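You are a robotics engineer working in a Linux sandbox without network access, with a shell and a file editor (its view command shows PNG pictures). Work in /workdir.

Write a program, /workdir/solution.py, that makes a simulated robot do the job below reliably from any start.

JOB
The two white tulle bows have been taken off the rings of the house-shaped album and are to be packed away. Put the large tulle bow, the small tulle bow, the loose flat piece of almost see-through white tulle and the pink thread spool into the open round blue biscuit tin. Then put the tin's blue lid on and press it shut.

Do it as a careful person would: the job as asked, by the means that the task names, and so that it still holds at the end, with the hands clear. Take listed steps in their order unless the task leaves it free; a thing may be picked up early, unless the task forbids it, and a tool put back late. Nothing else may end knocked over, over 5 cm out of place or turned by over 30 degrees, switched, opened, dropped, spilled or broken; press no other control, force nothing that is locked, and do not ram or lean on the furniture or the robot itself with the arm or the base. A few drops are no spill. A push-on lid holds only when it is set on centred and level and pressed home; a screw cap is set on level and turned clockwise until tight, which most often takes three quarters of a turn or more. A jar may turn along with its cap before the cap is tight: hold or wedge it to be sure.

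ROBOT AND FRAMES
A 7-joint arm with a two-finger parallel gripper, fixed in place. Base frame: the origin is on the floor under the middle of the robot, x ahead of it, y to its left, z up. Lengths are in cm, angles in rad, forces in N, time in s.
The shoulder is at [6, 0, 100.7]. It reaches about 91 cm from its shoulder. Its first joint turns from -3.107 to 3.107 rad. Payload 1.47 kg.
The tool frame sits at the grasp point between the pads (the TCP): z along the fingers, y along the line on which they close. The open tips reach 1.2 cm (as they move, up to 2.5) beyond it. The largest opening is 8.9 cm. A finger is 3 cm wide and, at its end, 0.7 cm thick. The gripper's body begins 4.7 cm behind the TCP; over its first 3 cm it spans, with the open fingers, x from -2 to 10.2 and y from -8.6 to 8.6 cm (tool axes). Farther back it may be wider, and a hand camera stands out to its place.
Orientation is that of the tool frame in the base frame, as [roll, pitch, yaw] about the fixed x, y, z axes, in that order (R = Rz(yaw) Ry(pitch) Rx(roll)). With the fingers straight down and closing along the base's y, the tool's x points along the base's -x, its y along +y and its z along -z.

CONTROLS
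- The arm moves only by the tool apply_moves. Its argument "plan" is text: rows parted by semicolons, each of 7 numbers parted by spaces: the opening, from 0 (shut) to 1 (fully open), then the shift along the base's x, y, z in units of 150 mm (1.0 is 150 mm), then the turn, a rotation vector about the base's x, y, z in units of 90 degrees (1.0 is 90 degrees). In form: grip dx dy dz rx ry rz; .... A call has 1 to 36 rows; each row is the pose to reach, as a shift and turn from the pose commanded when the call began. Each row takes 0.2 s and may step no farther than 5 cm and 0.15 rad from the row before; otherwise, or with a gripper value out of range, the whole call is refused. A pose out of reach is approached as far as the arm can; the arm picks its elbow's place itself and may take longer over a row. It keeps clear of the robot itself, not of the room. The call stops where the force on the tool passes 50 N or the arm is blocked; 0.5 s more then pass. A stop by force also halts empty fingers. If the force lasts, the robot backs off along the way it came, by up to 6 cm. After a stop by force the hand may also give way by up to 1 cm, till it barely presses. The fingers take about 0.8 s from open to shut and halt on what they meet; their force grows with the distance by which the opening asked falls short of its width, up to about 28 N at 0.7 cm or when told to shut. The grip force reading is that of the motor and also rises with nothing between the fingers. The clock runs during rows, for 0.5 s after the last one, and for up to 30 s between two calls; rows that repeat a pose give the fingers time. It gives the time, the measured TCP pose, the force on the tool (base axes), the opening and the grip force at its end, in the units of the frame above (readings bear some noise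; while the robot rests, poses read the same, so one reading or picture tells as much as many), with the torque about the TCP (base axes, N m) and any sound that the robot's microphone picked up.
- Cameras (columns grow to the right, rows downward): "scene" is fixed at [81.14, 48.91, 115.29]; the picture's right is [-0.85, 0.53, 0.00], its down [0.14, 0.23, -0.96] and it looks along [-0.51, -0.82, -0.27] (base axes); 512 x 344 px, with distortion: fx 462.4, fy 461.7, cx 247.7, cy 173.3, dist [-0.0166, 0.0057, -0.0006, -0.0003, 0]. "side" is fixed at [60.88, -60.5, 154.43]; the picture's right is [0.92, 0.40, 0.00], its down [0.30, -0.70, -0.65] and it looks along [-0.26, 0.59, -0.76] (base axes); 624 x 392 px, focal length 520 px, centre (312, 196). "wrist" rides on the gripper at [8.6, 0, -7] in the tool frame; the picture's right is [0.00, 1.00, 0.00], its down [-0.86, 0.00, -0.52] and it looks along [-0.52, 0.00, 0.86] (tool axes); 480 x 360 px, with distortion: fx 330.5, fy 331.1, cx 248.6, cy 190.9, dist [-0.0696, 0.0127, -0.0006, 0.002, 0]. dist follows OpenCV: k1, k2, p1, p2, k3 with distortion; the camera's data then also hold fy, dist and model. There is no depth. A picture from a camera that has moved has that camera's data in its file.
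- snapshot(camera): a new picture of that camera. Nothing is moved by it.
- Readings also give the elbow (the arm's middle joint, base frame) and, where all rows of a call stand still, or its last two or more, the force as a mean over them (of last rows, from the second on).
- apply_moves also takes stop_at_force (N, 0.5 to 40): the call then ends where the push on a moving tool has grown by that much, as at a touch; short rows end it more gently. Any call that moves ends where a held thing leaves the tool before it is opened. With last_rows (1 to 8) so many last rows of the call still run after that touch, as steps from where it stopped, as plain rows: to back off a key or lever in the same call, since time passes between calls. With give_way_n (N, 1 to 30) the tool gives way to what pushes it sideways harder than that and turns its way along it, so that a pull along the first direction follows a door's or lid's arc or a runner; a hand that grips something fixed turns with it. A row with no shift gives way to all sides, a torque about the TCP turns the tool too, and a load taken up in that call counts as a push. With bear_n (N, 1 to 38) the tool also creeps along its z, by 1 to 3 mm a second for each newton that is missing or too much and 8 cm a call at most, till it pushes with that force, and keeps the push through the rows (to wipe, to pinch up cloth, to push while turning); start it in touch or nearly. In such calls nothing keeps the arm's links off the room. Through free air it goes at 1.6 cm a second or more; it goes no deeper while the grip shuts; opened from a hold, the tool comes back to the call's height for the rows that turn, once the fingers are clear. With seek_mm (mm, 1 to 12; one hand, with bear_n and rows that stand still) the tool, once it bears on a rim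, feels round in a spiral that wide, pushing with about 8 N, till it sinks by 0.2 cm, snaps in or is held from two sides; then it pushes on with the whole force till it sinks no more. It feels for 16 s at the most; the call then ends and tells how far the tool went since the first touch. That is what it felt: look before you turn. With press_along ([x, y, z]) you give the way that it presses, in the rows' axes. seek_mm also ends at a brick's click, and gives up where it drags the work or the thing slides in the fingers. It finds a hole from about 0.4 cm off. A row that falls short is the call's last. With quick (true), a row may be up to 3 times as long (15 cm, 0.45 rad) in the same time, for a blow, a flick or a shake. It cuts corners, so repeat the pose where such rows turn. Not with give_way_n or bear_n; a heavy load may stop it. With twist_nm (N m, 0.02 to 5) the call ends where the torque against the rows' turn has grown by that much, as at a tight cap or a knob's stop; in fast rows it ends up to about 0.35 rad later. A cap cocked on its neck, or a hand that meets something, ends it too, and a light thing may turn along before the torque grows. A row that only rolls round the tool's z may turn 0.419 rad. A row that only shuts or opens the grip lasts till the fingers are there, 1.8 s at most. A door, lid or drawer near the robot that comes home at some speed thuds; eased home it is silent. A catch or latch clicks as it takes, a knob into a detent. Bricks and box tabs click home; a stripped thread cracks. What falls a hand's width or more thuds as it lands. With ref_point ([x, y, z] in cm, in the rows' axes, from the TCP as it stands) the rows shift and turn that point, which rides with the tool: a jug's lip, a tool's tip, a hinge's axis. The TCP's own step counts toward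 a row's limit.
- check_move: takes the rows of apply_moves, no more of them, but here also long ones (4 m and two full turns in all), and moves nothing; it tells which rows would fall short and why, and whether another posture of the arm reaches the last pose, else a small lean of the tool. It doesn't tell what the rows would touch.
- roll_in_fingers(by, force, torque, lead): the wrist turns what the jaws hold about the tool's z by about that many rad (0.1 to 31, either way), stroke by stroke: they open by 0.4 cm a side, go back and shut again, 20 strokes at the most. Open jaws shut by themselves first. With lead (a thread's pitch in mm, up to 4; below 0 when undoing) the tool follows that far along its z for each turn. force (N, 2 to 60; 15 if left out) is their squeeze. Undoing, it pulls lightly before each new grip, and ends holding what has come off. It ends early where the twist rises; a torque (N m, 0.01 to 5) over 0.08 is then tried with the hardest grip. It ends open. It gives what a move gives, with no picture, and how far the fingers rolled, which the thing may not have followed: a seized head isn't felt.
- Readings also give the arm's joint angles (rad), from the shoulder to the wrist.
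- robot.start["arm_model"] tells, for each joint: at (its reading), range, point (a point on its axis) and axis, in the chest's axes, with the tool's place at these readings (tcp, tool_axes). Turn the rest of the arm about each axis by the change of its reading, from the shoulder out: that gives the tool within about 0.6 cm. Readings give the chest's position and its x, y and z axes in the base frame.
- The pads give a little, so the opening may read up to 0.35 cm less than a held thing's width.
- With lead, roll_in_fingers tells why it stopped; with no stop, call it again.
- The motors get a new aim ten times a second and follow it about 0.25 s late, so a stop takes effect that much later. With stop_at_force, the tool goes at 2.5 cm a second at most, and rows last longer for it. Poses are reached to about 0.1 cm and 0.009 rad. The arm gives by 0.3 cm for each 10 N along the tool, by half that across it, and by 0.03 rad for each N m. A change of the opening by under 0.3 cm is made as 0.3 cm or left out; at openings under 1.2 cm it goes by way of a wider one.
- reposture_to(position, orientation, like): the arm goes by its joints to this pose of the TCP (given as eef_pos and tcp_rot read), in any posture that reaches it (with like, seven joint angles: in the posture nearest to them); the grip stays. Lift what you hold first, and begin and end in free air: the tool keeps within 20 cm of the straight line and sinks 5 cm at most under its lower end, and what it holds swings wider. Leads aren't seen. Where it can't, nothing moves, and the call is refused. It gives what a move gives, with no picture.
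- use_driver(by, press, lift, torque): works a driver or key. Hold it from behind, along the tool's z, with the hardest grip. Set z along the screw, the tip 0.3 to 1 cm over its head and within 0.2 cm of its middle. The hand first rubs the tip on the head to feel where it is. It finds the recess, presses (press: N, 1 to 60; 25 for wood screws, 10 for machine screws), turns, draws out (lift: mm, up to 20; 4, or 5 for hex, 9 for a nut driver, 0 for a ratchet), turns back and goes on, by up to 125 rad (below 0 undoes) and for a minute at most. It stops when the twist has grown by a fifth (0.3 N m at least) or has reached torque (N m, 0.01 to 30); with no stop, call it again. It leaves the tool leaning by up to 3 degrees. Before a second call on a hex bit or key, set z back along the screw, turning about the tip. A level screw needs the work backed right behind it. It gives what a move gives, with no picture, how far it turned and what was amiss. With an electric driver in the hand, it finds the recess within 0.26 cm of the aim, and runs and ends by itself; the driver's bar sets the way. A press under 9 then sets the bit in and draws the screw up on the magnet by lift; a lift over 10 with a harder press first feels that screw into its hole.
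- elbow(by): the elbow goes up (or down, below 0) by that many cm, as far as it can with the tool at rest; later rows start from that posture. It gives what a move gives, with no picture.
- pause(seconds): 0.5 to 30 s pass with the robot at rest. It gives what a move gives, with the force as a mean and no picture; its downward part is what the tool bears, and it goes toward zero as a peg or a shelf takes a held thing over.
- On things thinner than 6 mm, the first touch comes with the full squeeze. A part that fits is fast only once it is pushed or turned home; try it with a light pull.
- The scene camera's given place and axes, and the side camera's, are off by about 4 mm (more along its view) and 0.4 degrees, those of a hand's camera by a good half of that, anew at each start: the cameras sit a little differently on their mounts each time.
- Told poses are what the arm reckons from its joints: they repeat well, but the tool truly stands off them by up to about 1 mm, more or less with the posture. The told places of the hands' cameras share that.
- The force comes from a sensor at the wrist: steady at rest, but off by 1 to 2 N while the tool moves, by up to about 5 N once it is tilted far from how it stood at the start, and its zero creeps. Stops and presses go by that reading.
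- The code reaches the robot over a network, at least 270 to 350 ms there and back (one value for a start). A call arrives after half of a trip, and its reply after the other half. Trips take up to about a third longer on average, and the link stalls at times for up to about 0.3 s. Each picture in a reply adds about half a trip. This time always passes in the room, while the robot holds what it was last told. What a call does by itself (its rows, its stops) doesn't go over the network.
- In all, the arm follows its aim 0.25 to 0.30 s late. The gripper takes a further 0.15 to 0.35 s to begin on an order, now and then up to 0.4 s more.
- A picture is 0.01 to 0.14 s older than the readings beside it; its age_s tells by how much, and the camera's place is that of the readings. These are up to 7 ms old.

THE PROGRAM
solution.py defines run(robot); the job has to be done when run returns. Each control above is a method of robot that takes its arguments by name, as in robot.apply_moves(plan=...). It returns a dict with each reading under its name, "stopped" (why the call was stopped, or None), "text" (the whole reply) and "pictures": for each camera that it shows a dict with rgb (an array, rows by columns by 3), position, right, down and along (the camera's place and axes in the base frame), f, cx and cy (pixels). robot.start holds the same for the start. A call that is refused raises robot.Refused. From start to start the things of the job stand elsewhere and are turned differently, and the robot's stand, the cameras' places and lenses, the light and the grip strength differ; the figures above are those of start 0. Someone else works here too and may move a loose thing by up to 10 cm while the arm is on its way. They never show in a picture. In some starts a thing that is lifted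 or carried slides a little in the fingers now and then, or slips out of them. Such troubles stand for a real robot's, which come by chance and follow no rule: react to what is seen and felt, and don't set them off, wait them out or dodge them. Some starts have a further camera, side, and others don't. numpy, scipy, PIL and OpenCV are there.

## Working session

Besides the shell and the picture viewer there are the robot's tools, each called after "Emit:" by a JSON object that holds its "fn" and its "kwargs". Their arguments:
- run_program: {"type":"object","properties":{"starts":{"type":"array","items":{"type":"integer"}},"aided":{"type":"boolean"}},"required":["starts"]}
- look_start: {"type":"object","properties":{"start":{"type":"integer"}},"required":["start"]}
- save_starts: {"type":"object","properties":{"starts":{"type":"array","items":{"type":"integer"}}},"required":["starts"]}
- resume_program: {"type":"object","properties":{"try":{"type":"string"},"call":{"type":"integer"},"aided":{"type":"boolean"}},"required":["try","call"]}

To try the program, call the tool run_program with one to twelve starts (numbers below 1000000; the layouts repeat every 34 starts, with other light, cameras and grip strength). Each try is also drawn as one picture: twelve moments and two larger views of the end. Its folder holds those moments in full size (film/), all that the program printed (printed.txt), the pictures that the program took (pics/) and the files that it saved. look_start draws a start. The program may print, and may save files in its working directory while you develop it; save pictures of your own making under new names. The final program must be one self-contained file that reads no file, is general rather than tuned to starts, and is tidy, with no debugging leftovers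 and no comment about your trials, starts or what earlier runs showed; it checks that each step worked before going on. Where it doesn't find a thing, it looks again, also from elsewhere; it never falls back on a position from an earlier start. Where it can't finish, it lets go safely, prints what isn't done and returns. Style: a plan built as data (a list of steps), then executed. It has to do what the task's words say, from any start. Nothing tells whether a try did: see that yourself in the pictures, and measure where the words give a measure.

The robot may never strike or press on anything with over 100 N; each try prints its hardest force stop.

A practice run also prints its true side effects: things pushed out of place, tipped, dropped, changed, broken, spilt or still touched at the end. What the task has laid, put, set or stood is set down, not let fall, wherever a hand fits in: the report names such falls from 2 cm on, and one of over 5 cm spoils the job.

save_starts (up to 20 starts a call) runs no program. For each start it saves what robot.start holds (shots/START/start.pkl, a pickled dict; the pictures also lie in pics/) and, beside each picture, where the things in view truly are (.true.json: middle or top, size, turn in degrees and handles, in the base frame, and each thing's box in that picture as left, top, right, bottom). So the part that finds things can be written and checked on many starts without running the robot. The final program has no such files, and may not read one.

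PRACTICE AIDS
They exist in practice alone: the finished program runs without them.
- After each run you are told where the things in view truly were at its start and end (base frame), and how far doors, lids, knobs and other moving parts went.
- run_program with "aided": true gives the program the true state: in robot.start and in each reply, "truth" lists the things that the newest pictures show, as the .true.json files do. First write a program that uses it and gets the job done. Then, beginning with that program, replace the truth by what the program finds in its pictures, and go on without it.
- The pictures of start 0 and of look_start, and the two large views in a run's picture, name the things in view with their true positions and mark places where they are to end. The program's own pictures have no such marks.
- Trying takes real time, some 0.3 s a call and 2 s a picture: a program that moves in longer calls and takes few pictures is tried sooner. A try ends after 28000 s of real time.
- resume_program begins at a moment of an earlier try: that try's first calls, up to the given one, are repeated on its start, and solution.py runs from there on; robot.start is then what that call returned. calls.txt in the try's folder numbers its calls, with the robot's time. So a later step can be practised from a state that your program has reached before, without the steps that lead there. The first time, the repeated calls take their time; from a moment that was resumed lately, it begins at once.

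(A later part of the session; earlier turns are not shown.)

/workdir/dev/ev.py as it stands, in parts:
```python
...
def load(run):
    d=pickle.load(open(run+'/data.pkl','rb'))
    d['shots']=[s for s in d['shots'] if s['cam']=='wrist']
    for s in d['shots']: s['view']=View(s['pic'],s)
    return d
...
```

Emit:
{"fn": "run_program", "kwargs": {"starts": [102,103,104,105,106,107,108,109,110,111,112,113], "aided": false}}

```text
start 102: the program ran to its end; ended at 758 s after 476 calls; force stops 0; side effects: none; picture: runs/015_start102/film.png
truly, at the start (base frame, cm): tulle piece middle [35.5, -28.8, 76.3], its own corners [[36.0, -21.6, 76.0], [29.0, -29.9, 76.0], [34.8, -35.7, 76.0], [41.8, -27.5, 76.0]], 100% lying open; biscuit tin middle [44.6, -9.8, 78.5], turned 61.0 degrees; thread spool middle [27.3, -10.6, 78.1], turned -47.0 degrees; large tulle bow middle [51.9, -27.8, 77.2], its own corners [[49.2, -33.0, 77.7], [50.9, -25.6, 76.4], [56.3, -27.3, 77.3], [56.8, -24.7, 78.1]], 49% lying open; small tulle bow middle [67.1, -19.2, 76.7], its own corners [[69.8, -19.2, 79.1], [68.5, -20.8, 78.8], [66.5, -22.0, 78.4], [70.2, -17.9, 78.7]], 35% lying open; lid middle [62.2, -1.4, 77.7], turned -135.0 degrees
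truly, at the end (base frame, cm): tulle piece middle [35.5, -28.8, 76.3], its own corners [[36.0, -21.6, 76.0], [29.0, -29.9, 76.0], [34.8, -35.7, 76.0], [41.8, -27.5, 76.0]], 100% lying open; biscuit tin middle [44.6, -9.8, 78.5], turned 61.0 degrees; thread spool middle [27.3, -10.6, 78.1], turned -47.0 degrees; large tulle bow middle [43.6, -11.8, 77.2], its own corners [[38.2, -10.5, 78.6], [45.7, -10.7, 77.0], [46.9, -13.9, 76.8], [48.2, -14.4, 77.7]], 42% lying open; small tulle bow middle [67.1, -19.2, 76.7], its own corners [[69.8, -19.2, 79.1], [68.5, -20.8, 78.8], [66.5, -22.0, 78.4], [70.2, -17.9, 78.7]], 35% lying open; lid middle [62.2, -1.4, 77.7], turned -135.0 degrees
truly, parts that move: large tulle bow knot turns from 0 (shut) to 188 (open) degrees: 0 at the start, 0 to 0 on the way, 0 at the end; album cover turns from 0 (shut) to 255 (open) degrees: 24.8 at the start, 24.8 to 24.8 on the way, 24.8 at the end; striped album page turns from 0 (shut) to 255 (open) degrees: 9.2 at the start, 9.2 to 9.2 on the way, 9.2 at the end; flowered album page turns from 0 (shut) to 255 (open) degrees: 9.6 at the start, 9.6 to 9.6 on the way, 9.6 at the end; dotted album page turns from 0 (shut) to 255 (open) degrees: 2.8 at the start, 2.8 to 2.8 on the way, 2.8 at the end; desk lamp head turns from 0 (shut) to 50 (open) degrees: 0 at the start, 0 to 0 on the way, 0 at the end
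Setback (put the small tulle bow into the tin): the small tulle bow is not to be seen
Setback (put the small tulle bow into the tin): the small tulle bow is not to be seen
Setback (put the small tulle bow into the tin): the small tulle bow is not to be seen
Setback (put the small tulle bow into the tin): the small tulle bow is not to be seen
Setback (put the small tulle bow into the tin): the small tulle bow is not to be seen
Setback (put the small tulle bow into the tin): the small tulle bow is not to be seen
Not done: put the small tulle bow into the tin; put the tulle piece into the tin; put the thread spool into the tin; put the lid on; press the lid shut; take the hand clear.

start 103: the program ran to its end; ended at 254 s after 135 calls; force stops 0; side effects: none; picture: runs/015_start103/film.png
truly, at the start (base frame, cm): tulle piece middle [40.4, -0.3, 76.3], its own corners [[35.8, 5.1, 76.0], [36.6, -5.6, 76.0], [44.8, -5.6, 76.0], [44.0, 5.1, 76.0]], 100% lying open; biscuit tin middle [25.4, 13.7, 78.5], turned 21.0 degrees; thread spool middle [23.3, 32.3, 78.1], turned -77.0 degrees; large tulle bow middle [51.4, 12.0, 77.2], its own corners [[53.1, 6.4, 77.7], [49.1, 12.9, 76.4], [54.1, 15.5, 77.3], [52.6, 17.7, 78.1]], 49% lying open; small tulle bow middle [56.0, 28.8, 76.7], its own corners [[57.9, 30.8, 79.1], [58.2, 28.7, 78.8], [57.6, 26.4, 78.4], [57.3, 32.0, 78.7]], 35% lying open; large tulle bow knot middle [60.3, -18.0, 95.4], turned to 0.0 degrees (shut 0.0, open 188.0); small tulle bow knot middle [58.8, -26.6, 95.4], turned to 0.0 degrees (shut 0.0, open 188.0); album cover middle [57.9, -22.0, 86.0], turned to 24.8 degrees (shut 0.0, open 255.0); striped album page middle [61.0, -22.0, 84.7], turned to 9.2 degrees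 (shut 0.0, open 255.0); flowered album page middle [61.5, -22.5, 85.0], turned to 9.6 degrees (shut 0.0, open 255.0); dotted album page middle [63.3, -22.7, 85.0], turned to 2.8 degrees (shut 0.0, open 255.0); mini album middle [63.1, -22.8, 86.6], turned -90.0 degrees
truly, at the end (base frame, cm): tulle piece middle [25.0, 14.5, 78.1], its own corners [[25.1, 20.0, 77.3], [20.2, 16.2, 80.2], [25.9, 10.7, 81.1], [30.0, 13.5, 77.8]], 58% lying open; biscuit tin middle [25.4, 13.7, 78.5], turned 21.0 degrees; thread spool middle [23.7, 16.3, 78.6], turned -105.0 degrees; large tulle bow middle [29.2, 14.6, 77.3], its own corners [[30.3, 11.8, 81.1], [27.4, 16.0, 76.5], [29.9, 17.7, 79.1], [28.8, 18.5, 80.3]], 40% lying open; small tulle bow middle [23.1, 11.6, 76.9], its own corners [[26.0, 10.4, 77.6], [25.8, 11.1, 77.1], [25.7, 12.3, 76.7], [22.9, 15.4, 76.4]], 32% lying open; lid middle [25.4, 13.7, 81.3], turned -104.0 degrees
truly, parts that move: large tulle bow knot turns from 0 (shut) to 188 (open) degrees: 0 at the start, 0 to 0 on the way, 0 at the end; small tulle bow knot turns from 0 (shut) to 188 (open) degrees: 0 at the start, 0 to 0 on the way, 0 at the end; album cover turns from 0 (shut) to 255 (open) degrees: 24.8 at the start, 24.8 to 24.8 on the way, 24.8 at the end; striped album page turns from 0 (shut) to 255 (open) degrees: 9.2 at the start, 9.2 to 9.2 on the way, 9.2 at the end; flowered album page turns from 0 (shut) to 255 (open) degrees: 9.6 at the start, 9.6 to 9.6 on the way, 9.6 at the end; dotted album page turns from 0 (shut) to 255 (open) degrees: 2.8 at the start, 2.8 to 2.8 on the way, 2.8 at the end; desk lamp head turns from 0 (shut) to 50 (open) degrees: 0 at the start, 0 to 0 on the way, 0 at the end
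Done: both bows, the tulle and the spool are in the tin, and its lid is pressed shut.

start 104: the program ran to its end; ended at 282 s after 166 calls; force stops 0; side effects: none; picture: runs/015_start104/film.png
truly, at the start (base frame, cm): tulle piece middle [40.4, -0.3, 76.3], its own corners [[35.8, 5.1, 76.0], [36.6, -5.6, 76.0], [44.8, -5.6, 76.0], [44.0, 5.1, 76.0]], 100% lying open; biscuit tin middle [37.9, 14.2, 78.5], turned -170.0 degrees; thread spool middle [19.6, 40.3, 78.1], turned 71.0 degrees; large tulle bow middle [51.4, 12.0, 77.2], its own corners [[53.1, 6.4, 77.7], [49.1, 12.9, 76.4], [54.1, 15.5, 77.3], [52.6, 17.7, 78.1]], 49% lying open; small tulle bow middle [56.0, 28.8, 76.7], its own corners [[57.9, 30.8, 79.1], [58.2, 28.7, 78.8], [57.6, 26.4, 78.4], [57.3, 32.0, 78.7]], 35% lying open; lid middle [40.0, 38.0, 77.7], turned -90.0 degrees; desk lamp head middle [82.8, 20.7, 114.1], turned to 0.0 degrees (shut 0.0, open 50.0)
truly, at the end (base frame, cm): tulle piece middle [36.9, 14.5, 77.6], its own corners [[38.8, 20.6, 76.8], [31.6, 14.7, 76.4], [35.7, 8.3, 78.0], [42.6, 13.9, 78.4]], 95% lying open; biscuit tin middle [37.9, 14.2, 78.5], turned -170.0 degrees; thread spool middle [36.6, 17.3, 78.6], turned 21.0 degrees; large tulle bow middle [41.7, 11.5, 78.1], its own corners [[37.3, 8.2, 78.2], [40.8, 12.5, 78.3], [43.5, 14.7, 79.5], [42.9, 15.4, 81.0]], 39% lying open; small tulle bow middle [40.0, 15.1, 76.9], its own corners [[39.0, 12.1, 77.1], [39.9, 12.4, 77.0], [41.0, 12.5, 76.6], [43.1, 15.2, 79.0]], 32% lying open; lid middle [37.9, 14.3, 81.2], turned -116.0 degrees; large tulle bow knot middle [60.3, -18.0, 95.4], turned to 0.0 degrees (shut 0.0, open 188.0); card tag middle [70.8, 18.0, 76.1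], turned -92.0 degrees; card tag middle [71.2, 10.5, 76.1], turned -87.0 degrees; card tag middle [71.3, 25.6, 76.1], turned -86.0 degrees; card tag middle [61.6, -17.6, 82.5], turned -100.0 degrees; album cover middle [57.9, -22.0, 86.0], turned to 24.8 degrees (shut 0.0, open 255.0)
truly, parts that move: desk lamp head turns from 0 (shut) to 50 (open) degrees: 0 at the start, 0 to 0 on the way, 0 at the end; large tulle bow knot turns from 0 (shut) to 188 (open) degrees: 0 at the start, 0 to 0 on the way, 0 at the end; album cover turns from 0 (shut) to 255 (open) degrees: 24.8 at the start, 24.8 to 24.8 on the way, 24.8 at the end; small tulle bow knot turns from 0 (shut) to 188 (open) degrees: 0 at the start, 0 to 0 on the way, 0 at the end; striped album page turns from 0 (shut) to 255 (open) degrees: 9.2 at the start, 9.2 to 9.2 on the way, 9.2 at the end; flowered album page turns from 0 (shut) to 255 (open) degrees: 9.6 at the start, 9.6 to 9.6 on the way, 9.6 at the end; dotted album page turns from 0 (shut) to 255 (open) degrees: 2.8 at the start, 2.8 to 2.8 on the way, 2.8 at the end; punch lever turns from 0 (shut) to 32 (open) degrees: -0 at the start, -0 to -0 on the way, -0 at the end
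Done: both bows, the tulle and the spool are in the tin, and its lid is pressed shut.

start 105: the program ran to its end; ended at 277 s after 145 calls; force stops 0; side effects: none; picture: runs/015_start105/film.png
truly, at the start (base frame, cm): tulle piece middle [45.4, -0.3, 76.3], its own corners [[40.8, 5.1, 76.0], [41.6, -5.6, 76.0], [49.8, -5.6, 76.0], [49.0, 5.1, 76.0]], 100% lying open; biscuit tin middle [31.7, 18.4, 78.5], turned 34.0 degrees; thread spool middle [30.7, 38.7, 78.1], turned 62.0 degrees; large tulle bow middle [56.4, 12.0, 77.2], its own corners [[58.1, 6.4, 77.7], [54.1, 12.9, 76.4], [59.1, 15.5, 77.3], [57.6, 17.7, 78.1]], 49% lying open; small tulle bow middle [61.0, 28.8, 76.7], its own corners [[62.9, 30.7, 79.1], [63.2, 28.7, 78.8], [62.6, 26.4, 78.4], [62.3, 32.0, 78.7]], 35% lying open; lid middle [45.0, 38.0, 77.7], turned -90.0 degrees
truly, at the end (base frame, cm): tulle piece middle [31.6, 19.5, 77.3], its own corners [[28.4, 23.2, 76.4], [27.0, 18.0, 76.4], [33.7, 13.6, 77.8], [34.6, 22.9, 79.1]], 68% lying open; biscuit tin middle [31.7, 18.4, 78.5], turned 34.0 degrees; thread spool middle [29.9, 21.2, 78.6], turned 40.0 degrees; large tulle bow middle [33.7, 15.6, 77.0], its own corners [[30.6, 12.9, 79.7], [31.9, 17.1, 76.7], [37.2, 16.5, 78.5], [37.1, 17.1, 80.2]], 46% lying open; small tulle bow middle [34.4, 22.5, 77.4], its own corners [[33.4, 19.7, 77.9], [32.7, 20.6, 76.9], [33.6, 20.1, 76.4], [36.5, 20.3, 79.2]], 29% lying open; lid middle [31.7, 18.4, 81.3], turned -99.0 degrees
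truly, parts that move: large tulle bow knot turns from 0 (shut) to 188 (open) degrees: 0 at the start, 0 to 0 on the way, 0 at the end; album cover turns from 0 (shut) to 255 (open) degrees: 24.8 at the start, 24.8 to 24.8 on the way, 24.8 at the end; striped album page turns from 0 (shut) to 255 (open) degrees: 9.2 at the start, 9.2 to 9.2 on the way, 9.2 at the end; flowered album page turns from 0 (shut) to 255 (open) degrees: 9.6 at the start, 9.6 to 9.6 on the way, 9.6 at the end; dotted album page turns from 0 (shut) to 255 (open) degrees: 2.8 at the start, 2.8 to 2.8 on the way, 2.8 at the end; desk lamp head turns from 0 (shut) to 50 (open) degrees: 0 at the start, 0 to 0 on the way, 0 at the end
Setback (put the tulle piece into the tin): the tulle piece lies outside the tin
Done: both bows, the tulle and the spool are in the tin, and its lid is pressed shut.

start 106: the program ran to its end; ended at 253 s after 136 calls; force stops 0; side effects: none; picture: runs/015_start106/film.png
truly, at the start (base frame, cm): tulle piece middle [40.4, -5.3, 76.3], its own corners [[35.8, 0.1, 76.0], [36.6, -10.6, 76.0], [44.8, -10.6, 76.0], [44.0, 0.1, 76.0]], 100% lying open; biscuit tin middle [26.9, 9.6, 78.5], turned -112.0 degrees; thread spool middle [35.0, 45.2, 78.1], turned 76.0 degrees; large tulle bow middle [51.4, 7.0, 77.2], its own corners [[53.1, 1.4, 77.7], [49.1, 7.9, 76.4], [54.1, 10.5, 77.3], [52.6, 12.7, 78.1]], 49% lying open; small tulle bow middle [56.0, 23.8, 76.7], its own corners [[57.9, 25.8, 79.1], [58.2, 23.7, 78.8], [57.6, 21.4, 78.4], [57.3, 27.0, 78.7]], 35% lying open; lid middle [40.0, 33.0, 77.7], turned -90.0 degrees; card tag middle [71.3, 20.6, 76.1], turned -86.0 degrees; card tag middle [70.8, 13.0, 76.1], turned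 -92.0 degrees; desk lamp head middle [82.8, 15.7, 114.1], turned to 0.0 degrees (shut 0.0, open 50.0); window frame middle [50.4, 50.5, 76.1], turned -93.0 degrees; card tag middle [71.2, 5.5, 76.1], turned -87.0 degrees
truly, at the end (base frame, cm): tulle piece middle [27.3, 10.5, 78.0], its own corners [[26.0, 16.0, 78.0], [22.3, 8.9, 80.3], [29.3, 5.8, 81.1], [32.3, 12.0, 78.9]], 81% lying open; biscuit tin middle [26.9, 9.6, 78.5], turned -112.0 degrees; thread spool middle [25.6, 12.7, 78.7], turned 41.0 degrees; large tulle bow middle [26.6, 7.5, 77.6], its own corners [[24.1, 3.9, 76.4], [28.2, 8.5, 76.4], [28.2, 5.3, 79.1], [29.4, 5.8, 80.6]], 38% lying open; small tulle bow middle [22.7, 10.7, 77.4], its own corners [[25.4, 8.7, 77.4], [24.7, 8.5, 77.5], [23.6, 7.8, 77.8], [25.3, 14.5, 76.5]], 38% lying open; lid middle [26.9, 9.6, 81.3], turned -111.0 degrees
truly, parts that move: desk lamp head turns from 0 (shut) to 50 (open) degrees: 0 at the start, 0 to 0 on the way, 0 at the end; large tulle bow knot turns from 0 (shut) to 188 (open) degrees: 0 at the start, 0 to 0 on the way, 0 at the end; album cover turns from 0 (shut) to 255 (open) degrees: 24.8 at the start, 24.8 to 24.8 on the way, 24.8 at the end; striped album page turns from 0 (shut) to 255 (open) degrees: 9.2 at the start, 9.2 to 9.2 on the way, 9.2 at the end; flowered album page turns from 0 (shut) to 255 (open) degrees: 9.6 at the start, 9.6 to 9.6 on the way, 9.6 at the end; dotted album page turns from 0 (shut) to 255 (open) degrees: 2.8 at the start, 2.8 to 2.8 on the way, 2.8 at the end; small tulle bow knot turns from 0 (shut) to 188 (open) degrees: 0 at the start, 0 to 0 on the way, 0 at the end; glue gun switch turns from -12 (shut) to 12 (open) degrees: -12 at the start, -12 to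 -12 on the way, -12 at the end
Done: both bows, the tulle and the spool are in the tin, and its lid is pressed shut.

start 107: the program ran to its end; ended at 246 s after 136 calls; force stops 0; side effects: none; picture: runs/015_start107/film.png
truly, at the start (base frame, cm): tulle piece middle [45.4, -0.3, 76.3], its own corners [[40.8, 5.1, 76.0], [41.6, -5.6, 76.0], [49.8, -5.6, 76.0], [49.0, 5.1, 76.0]], 100% lying open; biscuit tin middle [30.4, 14.2, 78.5], turned 19.0 degrees; thread spool middle [30.1, 34.3, 78.1], turned -73.0 degrees; large tulle bow middle [56.4, 12.0, 77.2], its own corners [[58.1, 6.4, 77.7], [54.1, 12.9, 76.4], [59.1, 15.5, 77.3], [57.6, 17.7, 78.1]], 49% lying open; small tulle bow middle [61.0, 28.8, 76.7], its own corners [[62.9, 30.7, 79.1], [63.2, 28.7, 78.8], [62.6, 26.4, 78.4], [62.3, 32.0, 78.7]], 35% lying open
truly, at the end (base frame, cm): tulle piece middle [31.2, 14.6, 78.1], its own corners [[29.8, 20.6, 78.3], [25.9, 12.3, 78.7], [33.2, 9.9, 81.1], [36.0, 15.8, 79.8]], 82% lying open; biscuit tin middle [30.4, 14.1, 78.5], turned 19.0 degrees; thread spool middle [28.6, 17.3, 78.6], turned -98.0 degrees; large tulle bow middle [34.7, 12.5, 77.5], its own corners [[30.8, 10.8, 79.1], [36.5, 13.9, 78.6], [34.6, 9.9, 79.1], [32.8, 10.4, 79.8]], 30% lying open; small tulle bow middle [33.3, 17.6, 77.5], its own corners [[32.8, 14.4, 77.1], [33.6, 14.7, 77.2], [32.9, 14.6, 76.9], [35.0, 17.2, 81.1]], 31% lying open; lid middle [30.4, 14.1, 81.3], turned -105.0 degrees
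truly, parts that move: album cover turns from 0 (shut) to 255 (open) degrees: 24.8 at the start, 24.8 to 24.8 on the way, 24.8 at the end; striped album page turns from 0 (shut) to 255 (open) degrees: 9.2 at the start, 9.2 to 9.2 on the way, 9.2 at the end; flowered album page turns from 0 (shut) to 255 (open) degrees: 9.6 at the start, 9.6 to 9.6 on the way, 9.6 at the end; dotted album page turns from 0 (shut) to 255 (open) degrees: 2.8 at the start, 2.8 to 2.8 on the way, 2.8 at the end; large tulle bow knot turns from 0 (shut) to 188 (open) degrees: 0 at the start, 0 to 0 on the way, 0 at the end; punch lever turns from 0 (shut) to 32 (open) degrees: -0 at the start, -0 to -0 on the way, -0 at the end
Done: both bows, the tulle and the spool are in the tin, and its lid is pressed shut.

start 108: the program ran to its end; ended at 312 s after 169 calls; force stops 0; side effects: none; picture: runs/015_start108/film.png
truly, at the start (base frame, cm): tulle piece middle [40.4, -0.3, 76.3], its own corners [[35.8, 5.1, 76.0], [36.6, -5.6, 76.0], [44.8, -5.6, 76.0], [44.0, 5.1, 76.0]], 100% lying open; biscuit tin middle [25.4, 16.3, 78.5], turned -147.0 degrees; thread spool middle [24.7, 50.3, 78.1], turned -125.0 degrees; large tulle bow middle [51.4, 12.0, 77.2], its own corners [[53.1, 6.4, 77.7], [49.1, 12.9, 76.4], [54.1, 15.5, 77.3], [52.6, 17.7, 78.1]], 49% lying open; small tulle bow middle [56.0, 28.8, 76.7], its own corners [[57.9, 30.8, 79.1], [58.2, 28.7, 78.8], [57.6, 26.4, 78.4], [57.3, 32.0, 78.7]], 35% lying open; lid middle [40.0, 38.0, 77.7], turned -90.0 degrees; card tag middle [70.8, 18.0, 76.1], turned -92.0 degrees; card tag middle [71.2, 10.5, 76.1], turned -87.0 degrees; desk lamp head middle [82.8, 20.7, 114.1], turned to 0.0 degrees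 (shut 0.0, open 50.0); card tag middle [71.3, 25.6, 76.1], turned -86.0 degrees; card tag middle [61.6, -17.6, 82.5], turned -100.0 degrees; album cover middle [57.9, -22.0, 86.0], turned to 24.8 degrees (shut 0.0, open 255.0)
truly, at the end (base frame, cm): tulle piece middle [26.3, 17.1, 78.4], its own corners [[23.7, 22.5, 77.3], [22.0, 14.5, 80.5], [29.8, 13.5, 81.1], [30.8, 19.8, 79.1]], 75% lying open; biscuit tin middle [25.4, 16.3, 78.5], turned -147.0 degrees; thread spool middle [23.2, 18.8, 78.6], turned -42.0 degrees; large tulle bow middle [28.3, 14.5, 77.2], its own corners [[24.3, 10.5, 78.5], [27.5, 15.8, 77.2], [30.6, 17.7, 77.1], [30.3, 19.0, 78.3]], 44% lying open; small tulle bow middle [22.6, 14.7, 78.2], its own corners [[25.4, 13.0, 77.2], [24.5, 12.9, 79.0], [23.2, 12.4, 79.9], [25.9, 14.0, 77.6]], 28% lying open; lid middle [25.4, 16.3, 81.3], turned -99.0 degrees
truly, parts that move: desk lamp head turns from 0 (shut) to 50 (open) degrees: 0 at the start, 0 to 0 on the way, 0 at the end; album cover turns from 0 (shut) to 255 (open) degrees: 24.8 at the start, 24.8 to 24.8 on the way, 24.8 at the end; striped album page turns from 0 (shut) to 255 (open) degrees: 9.2 at the start, 9.2 to 9.2 on the way, 9.2 at the end; flowered album page turns from 0 (shut) to 255 (open) degrees: 9.6 at the start, 9.6 to 9.6 on the way, 9.6 at the end; dotted album page turns from 0 (shut) to 255 (open) degrees: 2.8 at the start, 2.8 to 2.8 on the way, 2.8 at the end; large tulle bow knot turns from 0 (shut) to 188 (open) degrees: 0 at the start, 0 to 0 on the way, 0 at the end; punch lever turns from 0 (shut) to 32 (open) degrees: -0 at the start, -0 to -0 on the way, -0 at the end
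Setback (put the thread spool into the tin): stopped in row 6: the held thing left the tool; the commanded pose is now the measured one
Done: both bows, the tulle and the spool are in the tin, and its lid is pressed shut.

start 109: the program ran to its end; ended at 265 s after 136 calls; force stops 0; side effects: none; picture: runs/015_start109/film.png
truly, at the start (base frame, cm): tulle piece middle [45.4, 4.7, 76.3], its own corners [[40.8, 10.1, 76.0], [41.6, -0.6, 76.0], [49.8, -0.6, 76.0], [49.0, 10.1, 76.0]], 100% lying open; biscuit tin middle [37.7, 19.1, 78.5], turned 6.0 degrees; thread spool middle [29.7, 44.0, 78.1], turned 3.0 degrees; large tulle bow middle [56.4, 17.0, 77.2], its own corners [[58.1, 11.4, 77.7], [54.1, 17.9, 76.4], [59.1, 20.5, 77.3], [57.6, 22.7, 78.1]], 49% lying open; small tulle bow middle [61.0, 33.8, 76.7], its own corners [[62.9, 35.7, 79.1], [63.2, 33.7, 78.8], [62.6, 31.4, 78.4], [62.3, 37.0, 78.7]], 35% lying open; large tulle bow knot middle [65.3, -13.0, 95.4], turned to 0.0 degrees (shut 0.0, open 188.0); small tulle bow knot middle [63.8, -21.6, 95.4], turned to 0.0 degrees (shut 0.0, open 188.0); album cover middle [62.9, -17.0, 86.0], turned to 24.8 degrees (shut 0.0, open 255.0); striped album page middle [66.0, -17.0, 84.7], turned to 9.2 degrees (shut 0.0, open 255.0); flowered album page middle [66.5, -17.5, 85.0], turned to 9.6 degrees (shut 0.0, open 255.0); dotted album page middle [68.3, -17.7, 85.0], turned to 2.8 degrees (shut 0.0, open 255.0); mini album middle [68.1, -17.8, 86.6], turned -90.0 degrees
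truly, at the end (base frame, cm): tulle piece middle [38.5, 19.5, 78.0], its own corners [[39.2, 25.3, 80.6], [32.8, 20.1, 77.8], [37.1, 13.2, 77.9], [43.7, 18.4, 80.2]], 87% lying open; biscuit tin middle [37.7, 19.2, 78.5], turned 6.0 degrees; thread spool middle [35.9, 22.0, 78.6], turned -32.0 degrees; large tulle bow middle [41.8, 17.9, 77.3], its own corners [[40.9, 14.9, 80.9], [42.1, 20.3, 76.4], [43.8, 18.7, 79.8], [42.7, 19.5, 81.1]], 31% lying open; small tulle bow middle [39.5, 23.6, 77.8], its own corners [[40.8, 20.6, 76.6], [37.3, 22.5, 76.5], [37.0, 22.7, 76.4], [42.7, 21.2, 77.0]], 28% lying open; lid middle [37.7, 19.2, 81.3], turned -108.0 degrees; large tulle bow knot middle [65.3, -13.0, 95.4], turned to 0.0 degrees (shut 0.0, open 188.0)
truly, parts that move: large tulle bow knot turns from 0 (shut) to 188 (open) degrees: 0 at the start, 0 to 0 on the way, 0 at the end; small tulle bow knot turns from 0 (shut) to 188 (open) degrees: 0 at the start, 0 to 0 on the way, 0 at the end; album cover turns from 0 (shut) to 255 (open) degrees: 24.8 at the start, 24.8 to 24.8 on the way, 24.8 at the end; striped album page turns from 0 (shut) to 255 (open) degrees: 9.2 at the start, 9.2 to 9.2 on the way, 9.2 at the end; flowered album page turns from 0 (shut) to 255 (open) degrees: 9.6 at the start, 9.6 to 9.6 on the way, 9.6 at the end; dotted album page turns from 0 (shut) to 255 (open) degrees: 2.8 at the start, 2.8 to 2.8 on the way, 2.8 at the end; desk lamp head turns from 0 (shut) to 50 (open) degrees: 0 at the start, 0 to 0 on the way, 0 at the end; punch lever turns from 0 (shut) to 32 (open) degrees: -0 at the start, -0 to -0 on the way, -0 at the end
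Done: both bows, the tulle and the spool are in the tin, and its lid is pressed shut.

start 110: the program ran to its end; ended at 249 s after 135 calls; force stops 0; side effects: none; picture: runs/015_start110/film.png
truly, at the start (base frame, cm): tulle piece middle [40.4, -0.3, 76.3], its own corners [[35.8, 5.1, 76.0], [36.6, -5.6, 76.0], [44.8, -5.6, 76.0], [44.0, 5.1, 76.0]], 100% lying open; biscuit tin middle [33.7, 18.9, 78.5], turned -123.0 degrees; thread spool middle [33.1, 6.3, 78.1], turned 58.0 degrees; large tulle bow middle [51.4, 12.0, 77.2], its own corners [[53.1, 6.4, 77.7], [49.1, 12.9, 76.4], [54.1, 15.5, 77.3], [52.6, 17.7, 78.1]], 49% lying open; small tulle bow middle [56.0, 28.8, 76.7], its own corners [[57.9, 30.8, 79.1], [58.2, 28.7, 78.8], [57.6, 26.4, 78.4], [57.3, 32.0, 78.7]], 35% lying open; large tulle bow knot middle [60.3, -18.0, 95.4], turned to 0.0 degrees (shut 0.0, open 188.0); album cover middle [57.9, -22.0, 86.0], turned to 24.8 degrees (shut 0.0, open 255.0); striped album page middle [61.0, -22.0, 84.7], turned to 9.2 degrees (shut 0.0, open 255.0); flowered album page middle [61.5, -22.5, 85.0], turned to 9.6 degrees (shut 0.0, open 255.0); dotted album page middle [63.3, -22.7, 85.0], turned to 2.8 degrees (shut 0.0, open 255.0); card tag middle [61.6, -17.6, 82.5], turned -100.0 degrees; mini album middle [63.1, -22.8, 86.6], turned -90.0 degrees; striped photo flap middle [62.6, -27.0, 82.6], turned to 0.0 degrees (shut 0.0, open 165.0)
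truly, at the end (base frame, cm): tulle piece middle [32.4, 18.8, 77.6], its own corners [[32.5, 25.2, 77.9], [27.2, 18.3, 76.4], [32.5, 12.6, 76.4], [35.9, 19.7, 81.0]], 86% lying open; biscuit tin middle [33.7, 18.9, 78.5], turned -123.0 degrees; thread spool middle [31.7, 21.7, 78.6], turned 79.0 degrees; large tulle bow middle [35.3, 18.4, 76.8], its own corners [[29.9, 16.5, 77.6], [37.2, 20.0, 76.4], [38.2, 16.1, 77.6], [38.3, 16.5, 79.9]], 49% lying open; small tulle bow middle [34.5, 22.5, 77.1], its own corners [[35.4, 20.0, 78.0], [34.6, 20.1, 77.3], [35.1, 19.8, 76.9], [37.8, 22.3, 79.1]], 34% lying open; lid middle [33.7, 19.0, 81.2], turned -105.0 degrees
truly, parts that move: large tulle bow knot turns from 0 (shut) to 188 (open) degrees: 0 at the start, 0 to 0 on the way, 0 at the end; album cover turns from 0 (shut) to 255 (open) degrees: 24.8 at the start, 24.8 to 24.8 on the way, 24.8 at the end; striped album page turns from 0 (shut) to 255 (open) degrees: 9.2 at the start, 9.2 to 9.2 on the way, 9.2 at the end; flowered album page turns from 0 (shut) to 255 (open) degrees: 9.6 at the start, 9.6 to 9.6 on the way, 9.6 at the end; dotted album page turns from 0 (shut) to 255 (open) degrees: 2.8 at the start, 2.8 to 2.8 on the way, 2.8 at the end; striped photo flap turns from 0 (shut) to 165 (open) degrees: 0 at the start, 0 to 0 on the way, 0 at the end; desk lamp head turns from 0 (shut) to 50 (open) degrees: 0 at the start, 0 to 0 on the way, 0 at the end
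Done: both bows, the tulle and the spool are in the tin, and its lid is pressed shut.

start 111: the program ran to its end; ended at 266 s after 137 calls; force stops 0; side effects: none; picture: runs/015_start111/film.png
truly, at the start (base frame, cm): tulle piece middle [40.4, -5.3, 76.3], its own corners [[35.8, 0.1, 76.0], [36.6, -10.6, 76.0], [44.8, -10.6, 76.0], [44.0, 0.1, 76.0]], 100% lying open; biscuit tin middle [29.1, 10.2, 78.5], turned 42.0 degrees; thread spool middle [21.6, 28.8, 78.1], turned 30.0 degrees; large tulle bow middle [51.4, 7.0, 77.2], its own corners [[53.1, 1.4, 77.7], [49.1, 7.9, 76.4], [54.1, 10.5, 77.3], [52.6, 12.7, 78.1]], 49% lying open; small tulle bow middle [56.0, 23.9, 76.7], its own corners [[57.9, 25.8, 79.1], [58.2, 23.7, 78.8], [57.6, 21.4, 78.4], [57.3, 27.0, 78.7]], 35% lying open; lid middle [40.0, 33.0, 77.7], turned -90.0 degrees; card tag middle [71.3, 20.6, 76.1], turned -86.0 degrees; window frame middle [50.4, 50.5, 76.1], turned -93.0 degrees; card tag middle [70.8, 13.0, 76.1], turned -92.0 degrees
truly, at the end (base frame, cm): tulle piece middle [30.0, 11.2, 78.3], its own corners [[29.7, 16.5, 81.0], [25.2, 13.2, 76.4], [27.3, 5.6, 78.5], [35.3, 10.5, 80.9]], 82% lying open; biscuit tin middle [29.1, 10.2, 78.5], turned 42.0 degrees; thread spool middle [27.9, 13.2, 78.6], turned -10.0 degrees; large tulle bow middle [30.5, 6.8, 77.4], its own corners [[26.0, 4.8, 80.1], [31.6, 8.6, 76.6], [33.9, 6.8, 79.4], [33.9, 7.9, 80.8]], 39% lying open; small tulle bow middle [32.0, 14.2, 77.4], its own corners [[32.9, 11.0, 78.4], [31.6, 11.9, 77.9], [30.7, 11.3, 76.8], [32.7, 13.6, 80.7]], 32% lying open; lid middle [29.1, 10.2, 81.2], turned -111.0 degrees
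truly, parts that move: album cover turns from 0 (shut) to 255 (open) degrees: 24.8 at the start, 24.8 to 24.8 on the way, 24.8 at the end; striped album page turns from 0 (shut) to 255 (open) degrees: 9.2 at the start, 9.2 to 9.2 on the way, 9.2 at the end; flowered album page turns from 0 (shut) to 255 (open) degrees: 9.6 at the start, 9.6 to 9.6 on the way, 9.6 at the end; dotted album page turns from 0 (shut) to 255 (open) degrees: 2.8 at the start, 2.8 to 2.8 on the way, 2.8 at the end; small tulle bow knot turns from 0 (shut) to 188 (open) degrees: 0 at the start, 0 to 0 on the way, 0 at the end; large tulle bow knot turns from 0 (shut) to 188 (open) degrees: 0 at the start, 0 to 0 on the way, 0 at the end; punch lever turns from 0 (shut) to 32 (open) degrees: -0 at the start, -0 to -0 on the way, -0 at the end
Done: both bows, the tulle and the spool are in the tin, and its lid is pressed shut.

start 112: the program ran to its end; ended at 253 s after 135 calls; force stops 0; side effects: none; picture: runs/015_start112/film.png
truly, at the start (base frame, cm): tulle piece middle [40.4, -0.3, 76.3], its own corners [[35.8, 5.1, 76.0], [36.6, -5.6, 76.0], [44.8, -5.6, 76.0], [44.0, 5.1, 76.0]], 100% lying open; biscuit tin middle [42.5, 16.6, 78.5], turned 15.0 degrees; thread spool middle [21.9, 30.5, 78.1], turned -124.0 degrees; large tulle bow middle [51.4, 12.0, 77.2], its own corners [[53.1, 6.4, 77.7], [49.1, 12.9, 76.4], [54.1, 15.5, 77.3], [52.6, 17.7, 78.1]], 49% lying open; small tulle bow middle [56.0, 28.8, 76.7], its own corners [[57.9, 30.8, 79.1], [58.2, 28.7, 78.8], [57.6, 26.4, 78.4], [57.3, 32.0, 78.7]], 35% lying open; large tulle bow knot middle [60.3, -18.0, 95.4], turned to 0.0 degrees (shut 0.0, open 188.0); desk lamp head middle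 [82.8, 20.7, 114.1], turned to 0.0 degrees (shut 0.0, open 50.0); album cover middle [57.9, -22.0, 86.0], turned to 24.8 degrees (shut 0.0, open 255.0)
truly, at the end (base frame, cm): tulle piece middle [42.5, 16.7, 77.9], its own corners [[43.2, 22.9, 76.7], [36.5, 16.2, 78.8], [42.2, 10.5, 78.5], [47.9, 17.4, 79.6]], 94% lying open; biscuit tin middle [42.5, 16.6, 78.5], turned 15.0 degrees; thread spool middle [41.2, 19.6, 78.6], turned -164.0 degrees; large tulle bow middle [43.8, 11.5, 78.3], its own corners [[39.4, 13.1, 79.7], [42.9, 12.7, 76.7], [47.3, 13.0, 79.6], [47.8, 14.7, 80.0]], 31% lying open; small tulle bow middle [42.7, 18.0, 76.7], its own corners [[45.5, 15.6, 77.3], [44.6, 15.5, 77.7], [43.1, 14.5, 77.6], [46.0, 21.2, 77.8]], 48% lying open; lid middle [42.5, 16.6, 81.3], turned -115.0 degrees; card tag middle [70.8, 18.0, 76.1], turned -92.0 degrees; card tag middle [71.2, 10.5, 76.1], turned -87.0 degrees; card tag middle [71.3, 25.6, 76.1], turned -86.0 degrees; desk lamp head middle [82.8, 20.7, 114.1], turned to 0.0 degrees (shut 0.0, open 50.0); card tag middle [61.6, -17.6, 82.5], turned -100.0 degrees; album cover middle [57.9, -22.0, 86.0], turned to 24.8 degrees (shut 0.0, open 255.0)
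truly, parts that move: large tulle bow knot turns from 0 (shut) to 188 (open) degrees: 0 at the start, 0 to 0 on the way, 0 at the end; desk lamp head turns from 0 (shut) to 50 (open) degrees: 0 at the start, 0 to 0 on the way, 0 at the end; album cover turns from 0 (shut) to 255 (open) degrees: 24.8 at the start, 24.8 to 24.8 on the way, 24.8 at the end; striped album page turns from 0 (shut) to 255 (open) degrees: 9.2 at the start, 9.2 to 9.2 on the way, 9.2 at the end; flowered album page turns from 0 (shut) to 255 (open) degrees: 9.6 at the start, 9.6 to 9.6 on the way, 9.6 at the end; dotted album page turns from 0 (shut) to 255 (open) degrees: 2.8 at the start, 2.8 to 2.8 on the way, 2.8 at the end
Done: both bows, the tulle and the spool are in the tin, and its lid is pressed shut.

start 113: the program ran to its end; ended at 257 s after 135 calls; force stops 0; side effects: none; picture: runs/015_start113/film.png
truly, at the start (base frame, cm): tulle piece middle [40.4, 4.7, 76.3], its own corners [[35.8, 10.1, 76.0], [36.6, -0.6, 76.0], [44.8, -0.6, 76.0], [44.0, 10.1, 76.0]], 100% lying open; biscuit tin middle [24.8, 23.7, 78.5], turned -122.0 degrees; thread spool middle [28.6, 50.3, 78.1], turned 108.0 degrees; large tulle bow middle [51.4, 17.0, 77.2], its own corners [[53.1, 11.4, 77.7], [49.1, 17.9, 76.4], [54.1, 20.5, 77.3], [52.6, 22.7, 78.1]], 49% lying open; small tulle bow middle [56.0, 33.8, 76.7], its own corners [[57.9, 35.8, 79.1], [58.2, 33.7, 78.8], [57.6, 31.4, 78.4], [57.3, 37.0, 78.7]], 35% lying open; large tulle bow knot middle [60.3, -13.0, 95.4], turned to 0.0 degrees (shut 0.0, open 188.0); lid middle [40.0, 43.0, 77.7], turned -90.0 degrees; small tulle bow knot middle [58.8, -21.6, 95.4], turned to 0.0 degrees (shut 0.0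, open 188.0)
truly, at the end (base frame, cm): tulle piece middle [24.7, 24.0, 77.8], its own corners [[22.5, 29.8, 76.7], [19.6, 23.4, 79.6], [25.6, 17.9, 80.1], [30.0, 26.7, 77.9]], 88% lying open; biscuit tin middle [24.9, 23.8, 78.5], turned -122.0 degrees; thread spool middle [22.0, 26.1, 78.7], turned 94.0 degrees; large tulle bow middle [25.9, 21.5, 77.1], its own corners [[21.7, 19.4, 79.5], [27.4, 23.4, 76.4], [29.3, 20.4, 78.5], [29.7, 21.0, 80.2]], 46% lying open; small tulle bow middle [20.1, 23.6, 77.3], its own corners [[23.2, 23.3, 76.9], [22.1, 22.6, 78.0], [21.9, 21.9, 77.6], [23.0, 23.1, 76.5]], 21% lying open; lid middle [24.9, 23.8, 81.3], turned -90.0 degrees
truly, parts that move: large tulle bow knot turns from 0 (shut) to 188 (open) degrees: 0 at the start, 0 to 0 on the way, 0 at the end; small tulle bow knot turns from 0 (shut) to 188 (open) degrees: 0 at the start, 0 to 0 on the way, 0 at the end; album cover turns from 0 (shut) to 255 (open) degrees: 24.8 at the start, 24.8 to 24.8 on the way, 24.8 at the end; striped album page turns from 0 (shut) to 255 (open) degrees: 9.2 at the start, 9.2 to 9.2 on the way, 9.2 at the end; flowered album page turns from 0 (shut) to 255 (open) degrees: 9.6 at the start, 9.6 to 9.6 on the way, 9.6 at the end; dotted album page turns from 0 (shut) to 255 (open) degrees: 2.8 at the start, 2.8 to 2.8 on the way, 2.8 at the end; desk lamp head turns from 0 (shut) to 50 (open) degrees: 0 at the start, 0 to 0 on the way, 0 at the end
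Done: both bows, the tulle and the spool are in the tin, and its lid is pressed shut.
```

```bash
cd /workdir/runs/015_start102; ls; ls pics | wc -l; sed -n 1,75p calls.txt | cut -c1-150; cat ../../dev/ev.py; cat ../../dev/mont.py
```

```text
calls.txt
film
film.png
pics
printed.txt
solution.py
418
1 0.9 s apply_moves
2 6.2 s reposture_to
3 10.7 s apply_moves
4 11.0 s snapshot
5 12.9 s apply_moves
6 13.2 s snapshot
7 15.8 s apply_moves
8 16.1 s snapshot
9 18.1 s apply_moves
10 18.4 s snapshot
11 21.1 s apply_moves
12 21.4 s snapshot
13 23.3 s apply_moves
14 23.6 s snapshot
15 26.4 s apply_moves
16 26.7 s snapshot
17 28.9 s apply_moves
18 29.2 s snapshot
19 32.0 s apply_moves
20 32.3 s snapshot
21 34.3 s apply_moves
22 34.6 s snapshot
23 40.0 s apply_moves
24 40.3 s snapshot
25 43.2 s apply_moves
26 43.5 s snapshot
27 47.6 s apply_moves
28 47.9 s snapshot
29 53.2 s apply_moves
30 53.5 s snapshot
31 58.3 s apply_moves
32 58.6 s snapshot
33 60.3 s apply_moves
34 60.6 s snapshot
35 65.3 s apply_moves
36 65.6 s snapshot
37 72.1 s apply_moves
38 72.4 s snapshot
39 74.4 s apply_moves
40 76.1 s apply_moves
41 76.4 s snapshot
42 77.8 s apply_moves
43 79.4 s apply_moves
44 81.3 s apply_moves
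45 81.6 s snapshot
46 82.8 s apply_moves
47 84.5 s apply_moves
48 85.5 s apply_moves
49 85.8 s snapshot
50 90.3 s apply_moves
51 92.0 s apply_moves
52 98.2 s apply_moves
53 100.2 s apply_moves
54 102.1 s apply_moves
55 102.4 s snapshot
56 106.9 s apply_moves
57 108.0 s apply_moves
58 109.8 s apply_moves
59 111.7 s apply_moves
60 113.3 s apply_moves
61 115.4 s apply_moves
62 115.7 s snapshot
63 117.6 s apply_moves
64 117.9 s snapshot
65 121.3 s apply_moves
66 123.0 s apply_moves
67 123.3 s snapshot
68 125.3 s apply_moves
69 128.0 s apply_moves
70 128.3 s snapshot
71 130.2 s apply_moves
72 130.5 s snapshot
73 132.6 s apply_moves
74 132.8 s snapshot
75 134.1 s apply_moves
import pickle,glob,sys,time
exec(open('p1_head.py').read()+open('p2_view.py').read()+open('p3_find.py').read()+open('p4_arm.py').read()+open('p5_job.py').read())
from mont import mont
np.set_printoptions(precision=2,suppress=True,linewidth=200)
def load(run):
    d=pickle.load(open(run+'/data.pkl','rb'))
    d['shots']=[s for s in d['shots'] if s['cam']=='wrist']
    for s in d['shots']: s['view']=View(s['pic'],s)
    return d
def tr(s,n): return np.array(s['truth'][n]['centre'])
import cv2,numpy as np,sys
def mont(files,out,cols,scale=1.0,labels=None):
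    ims=[cv2.imread(f) if isinstance(f,str) else f for f in files]
    ims=[cv2.resize(i,None,fx=scale,fy=scale,interpolation=cv2.INTER_AREA if scale<1 else cv2.INTER_CUBIC) if scale!=1 else i.copy() for i in ims]
    h=max(i.shape[0] for i in ims);w=max(i.shape[1] for i in ims)
    rows=(len(ims)+cols-1)//cols
    M=np.zeros((rows*h,cols*w,3),np.uint8)
    for k,i in enumerate(ims):
        if i.ndim==2: i=cv2.cvtColor(i,cv2.COLOR_GRAY2BGR)
        if labels: cv2.putText(i,str(labels[k]),(4,14),0,0.5,(0,255,255),1)
        M[k//cols*h:k//cols*h+i.shape[0],k%cols*w:k%cols*w+i.shape[1]]=i
    cv2.imwrite(out,M)
if __name__=='__main__':
    mont(sys.argv[4:],sys.argv[1],int(sys.argv[2]),float(sys.argv[3]),[f.split('/')[-1][:-4] for f in sys.argv[4:]])
```

View /workdir/runs/015_start102/film.png

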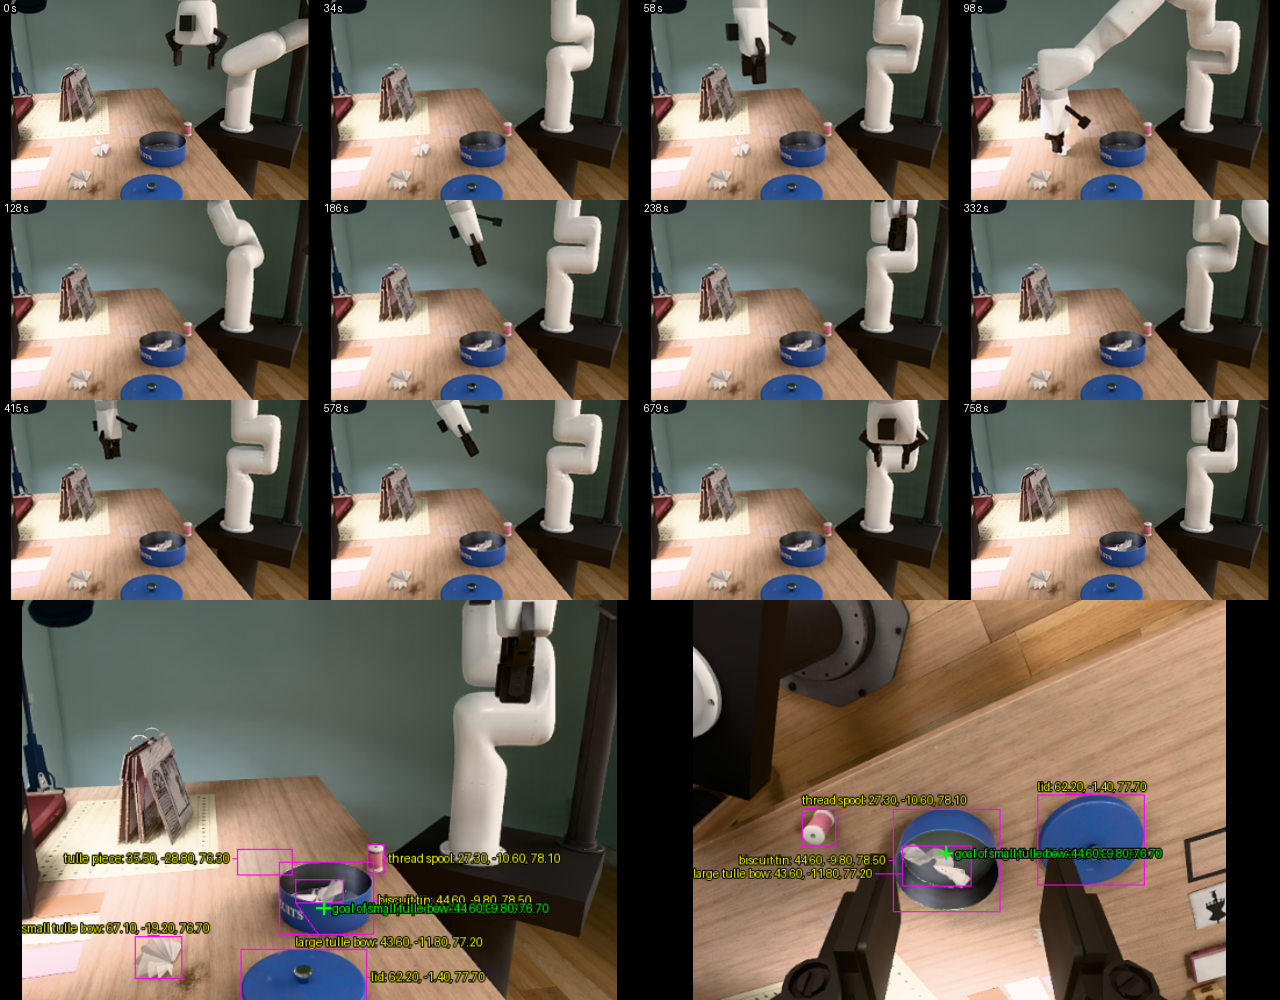

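```bash
cd /workdir/runs/015_start102; ls pics | head -8; cat pics/$(ls pics | grep json | sed -n 6p); echo; python - <<'E'
import json,glob
for s in (0,34):
    for f in glob.glob(f'/workdir/shots/{s}/pics/*scene.true.json'):
        d=json.load(open(f))
        print(s,str(d)[:700])
E
ls /workdir/shots/0/pics; sed -n 75,110p calls.txt | tr '\n' ';'
```

```text
000_scene.json
000_scene.png
000_side.json
000_side.png
000_wrist.json
000_wrist.png
005_wrist.json
005_wrist.png
{"position": [34.92, 11.17, 116.28], "right": [-0.0832, 0.9966, 0.0006], "down": [0.9956, 0.0831, 0.0443], "along": [0.0442, 0.0043, -0.9991], "f": 330.5, "cx": 248.6, "cy": 190.9, "fy": 331.1, "dist": [-0.0696, 0.0127, -0.0006, 0.002, 0], "model": "radial", "age_s": 0.021}
0 {'time_s': 0.0, 'things': [{'name': 'tulle piece', 'centre': [35.5, -28.8, 76.3], 'corners': [[34.8, -35.7, 76.0], [41.8, -27.5, 76.0], [36.0, -21.6, 76.0], [29.0, -29.9, 76.0]], 'top_z': 76.6, 'own_corners': [[36.0, -21.6, 76.0], [29.0, -29.9, 76.0], [34.8, -35.7, 76.0], [41.8, -27.5, 76.0]], 'lies_open': 1.0, 'box': [214, 224, 260, 247]}, {'name': 'biscuit tin', 'centre': [44.6, -9.8, 78.5], 'size': [13.6, 13.6, 5.0], 'yaw': 61.0, 'tilt': 0, 'foot_top_z': [76.0, 81.0], 'box': [207, 243, 290, 310]}, {'name': 'thread spool', 'centre': [27.3, -10.6, 78.1], 'size': [2.8, 2.8, 4.3], 'yaw': -47.0, 'tilt': 0, 'foot_top_z': [76.0, 80.3], 'box': [318, 236, 333, 264]}, {'name': 'large tulle bow', 'c
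000_scene.json
000_scene.png
000_scene.true.json
000_side.json
000_side.png
000_side.true.json
000_wrist.json
000_wrist.png
000_wrist.true.json
75 134.1 s apply_moves;76 136.2 s reposture_to;77 140.7 s apply_moves;78 141.0 s snapshot;79 142.9 s apply_moves;80 143.2 s snapshot;81 145.2 s apply_moves;82 145.5 s snapshot;83 147.3 s apply_moves;84 147.6 s snapshot;85 149.4 s apply_moves;86 149.7 s snapshot;87 151.5 s apply_moves;88 151.8 s snapshot;89 153.8 s apply_moves;90 154.1 s snapshot;91 156.1 s apply_moves;92 156.4 s snapshot;93 158.4 s apply_moves;94 158.7 s snapshot;95 160.7 s apply_moves;96 161.0 s snapshot;97 166.4 s apply_moves;98 166.7 s snapshot;99 167.9 s apply_moves;100 170.6 s reposture_to;101 175.5 s apply_moves;102 175.8 s snapshot;103 177.6 s apply_moves;104 177.9 s snapshot;105 179.7 s apply_moves;106 180.0 s snapshot;107 181.8 s apply_moves;108 182.1 s snapshot;109 183.9 s apply_moves;110 184.2 s snapshot;
```

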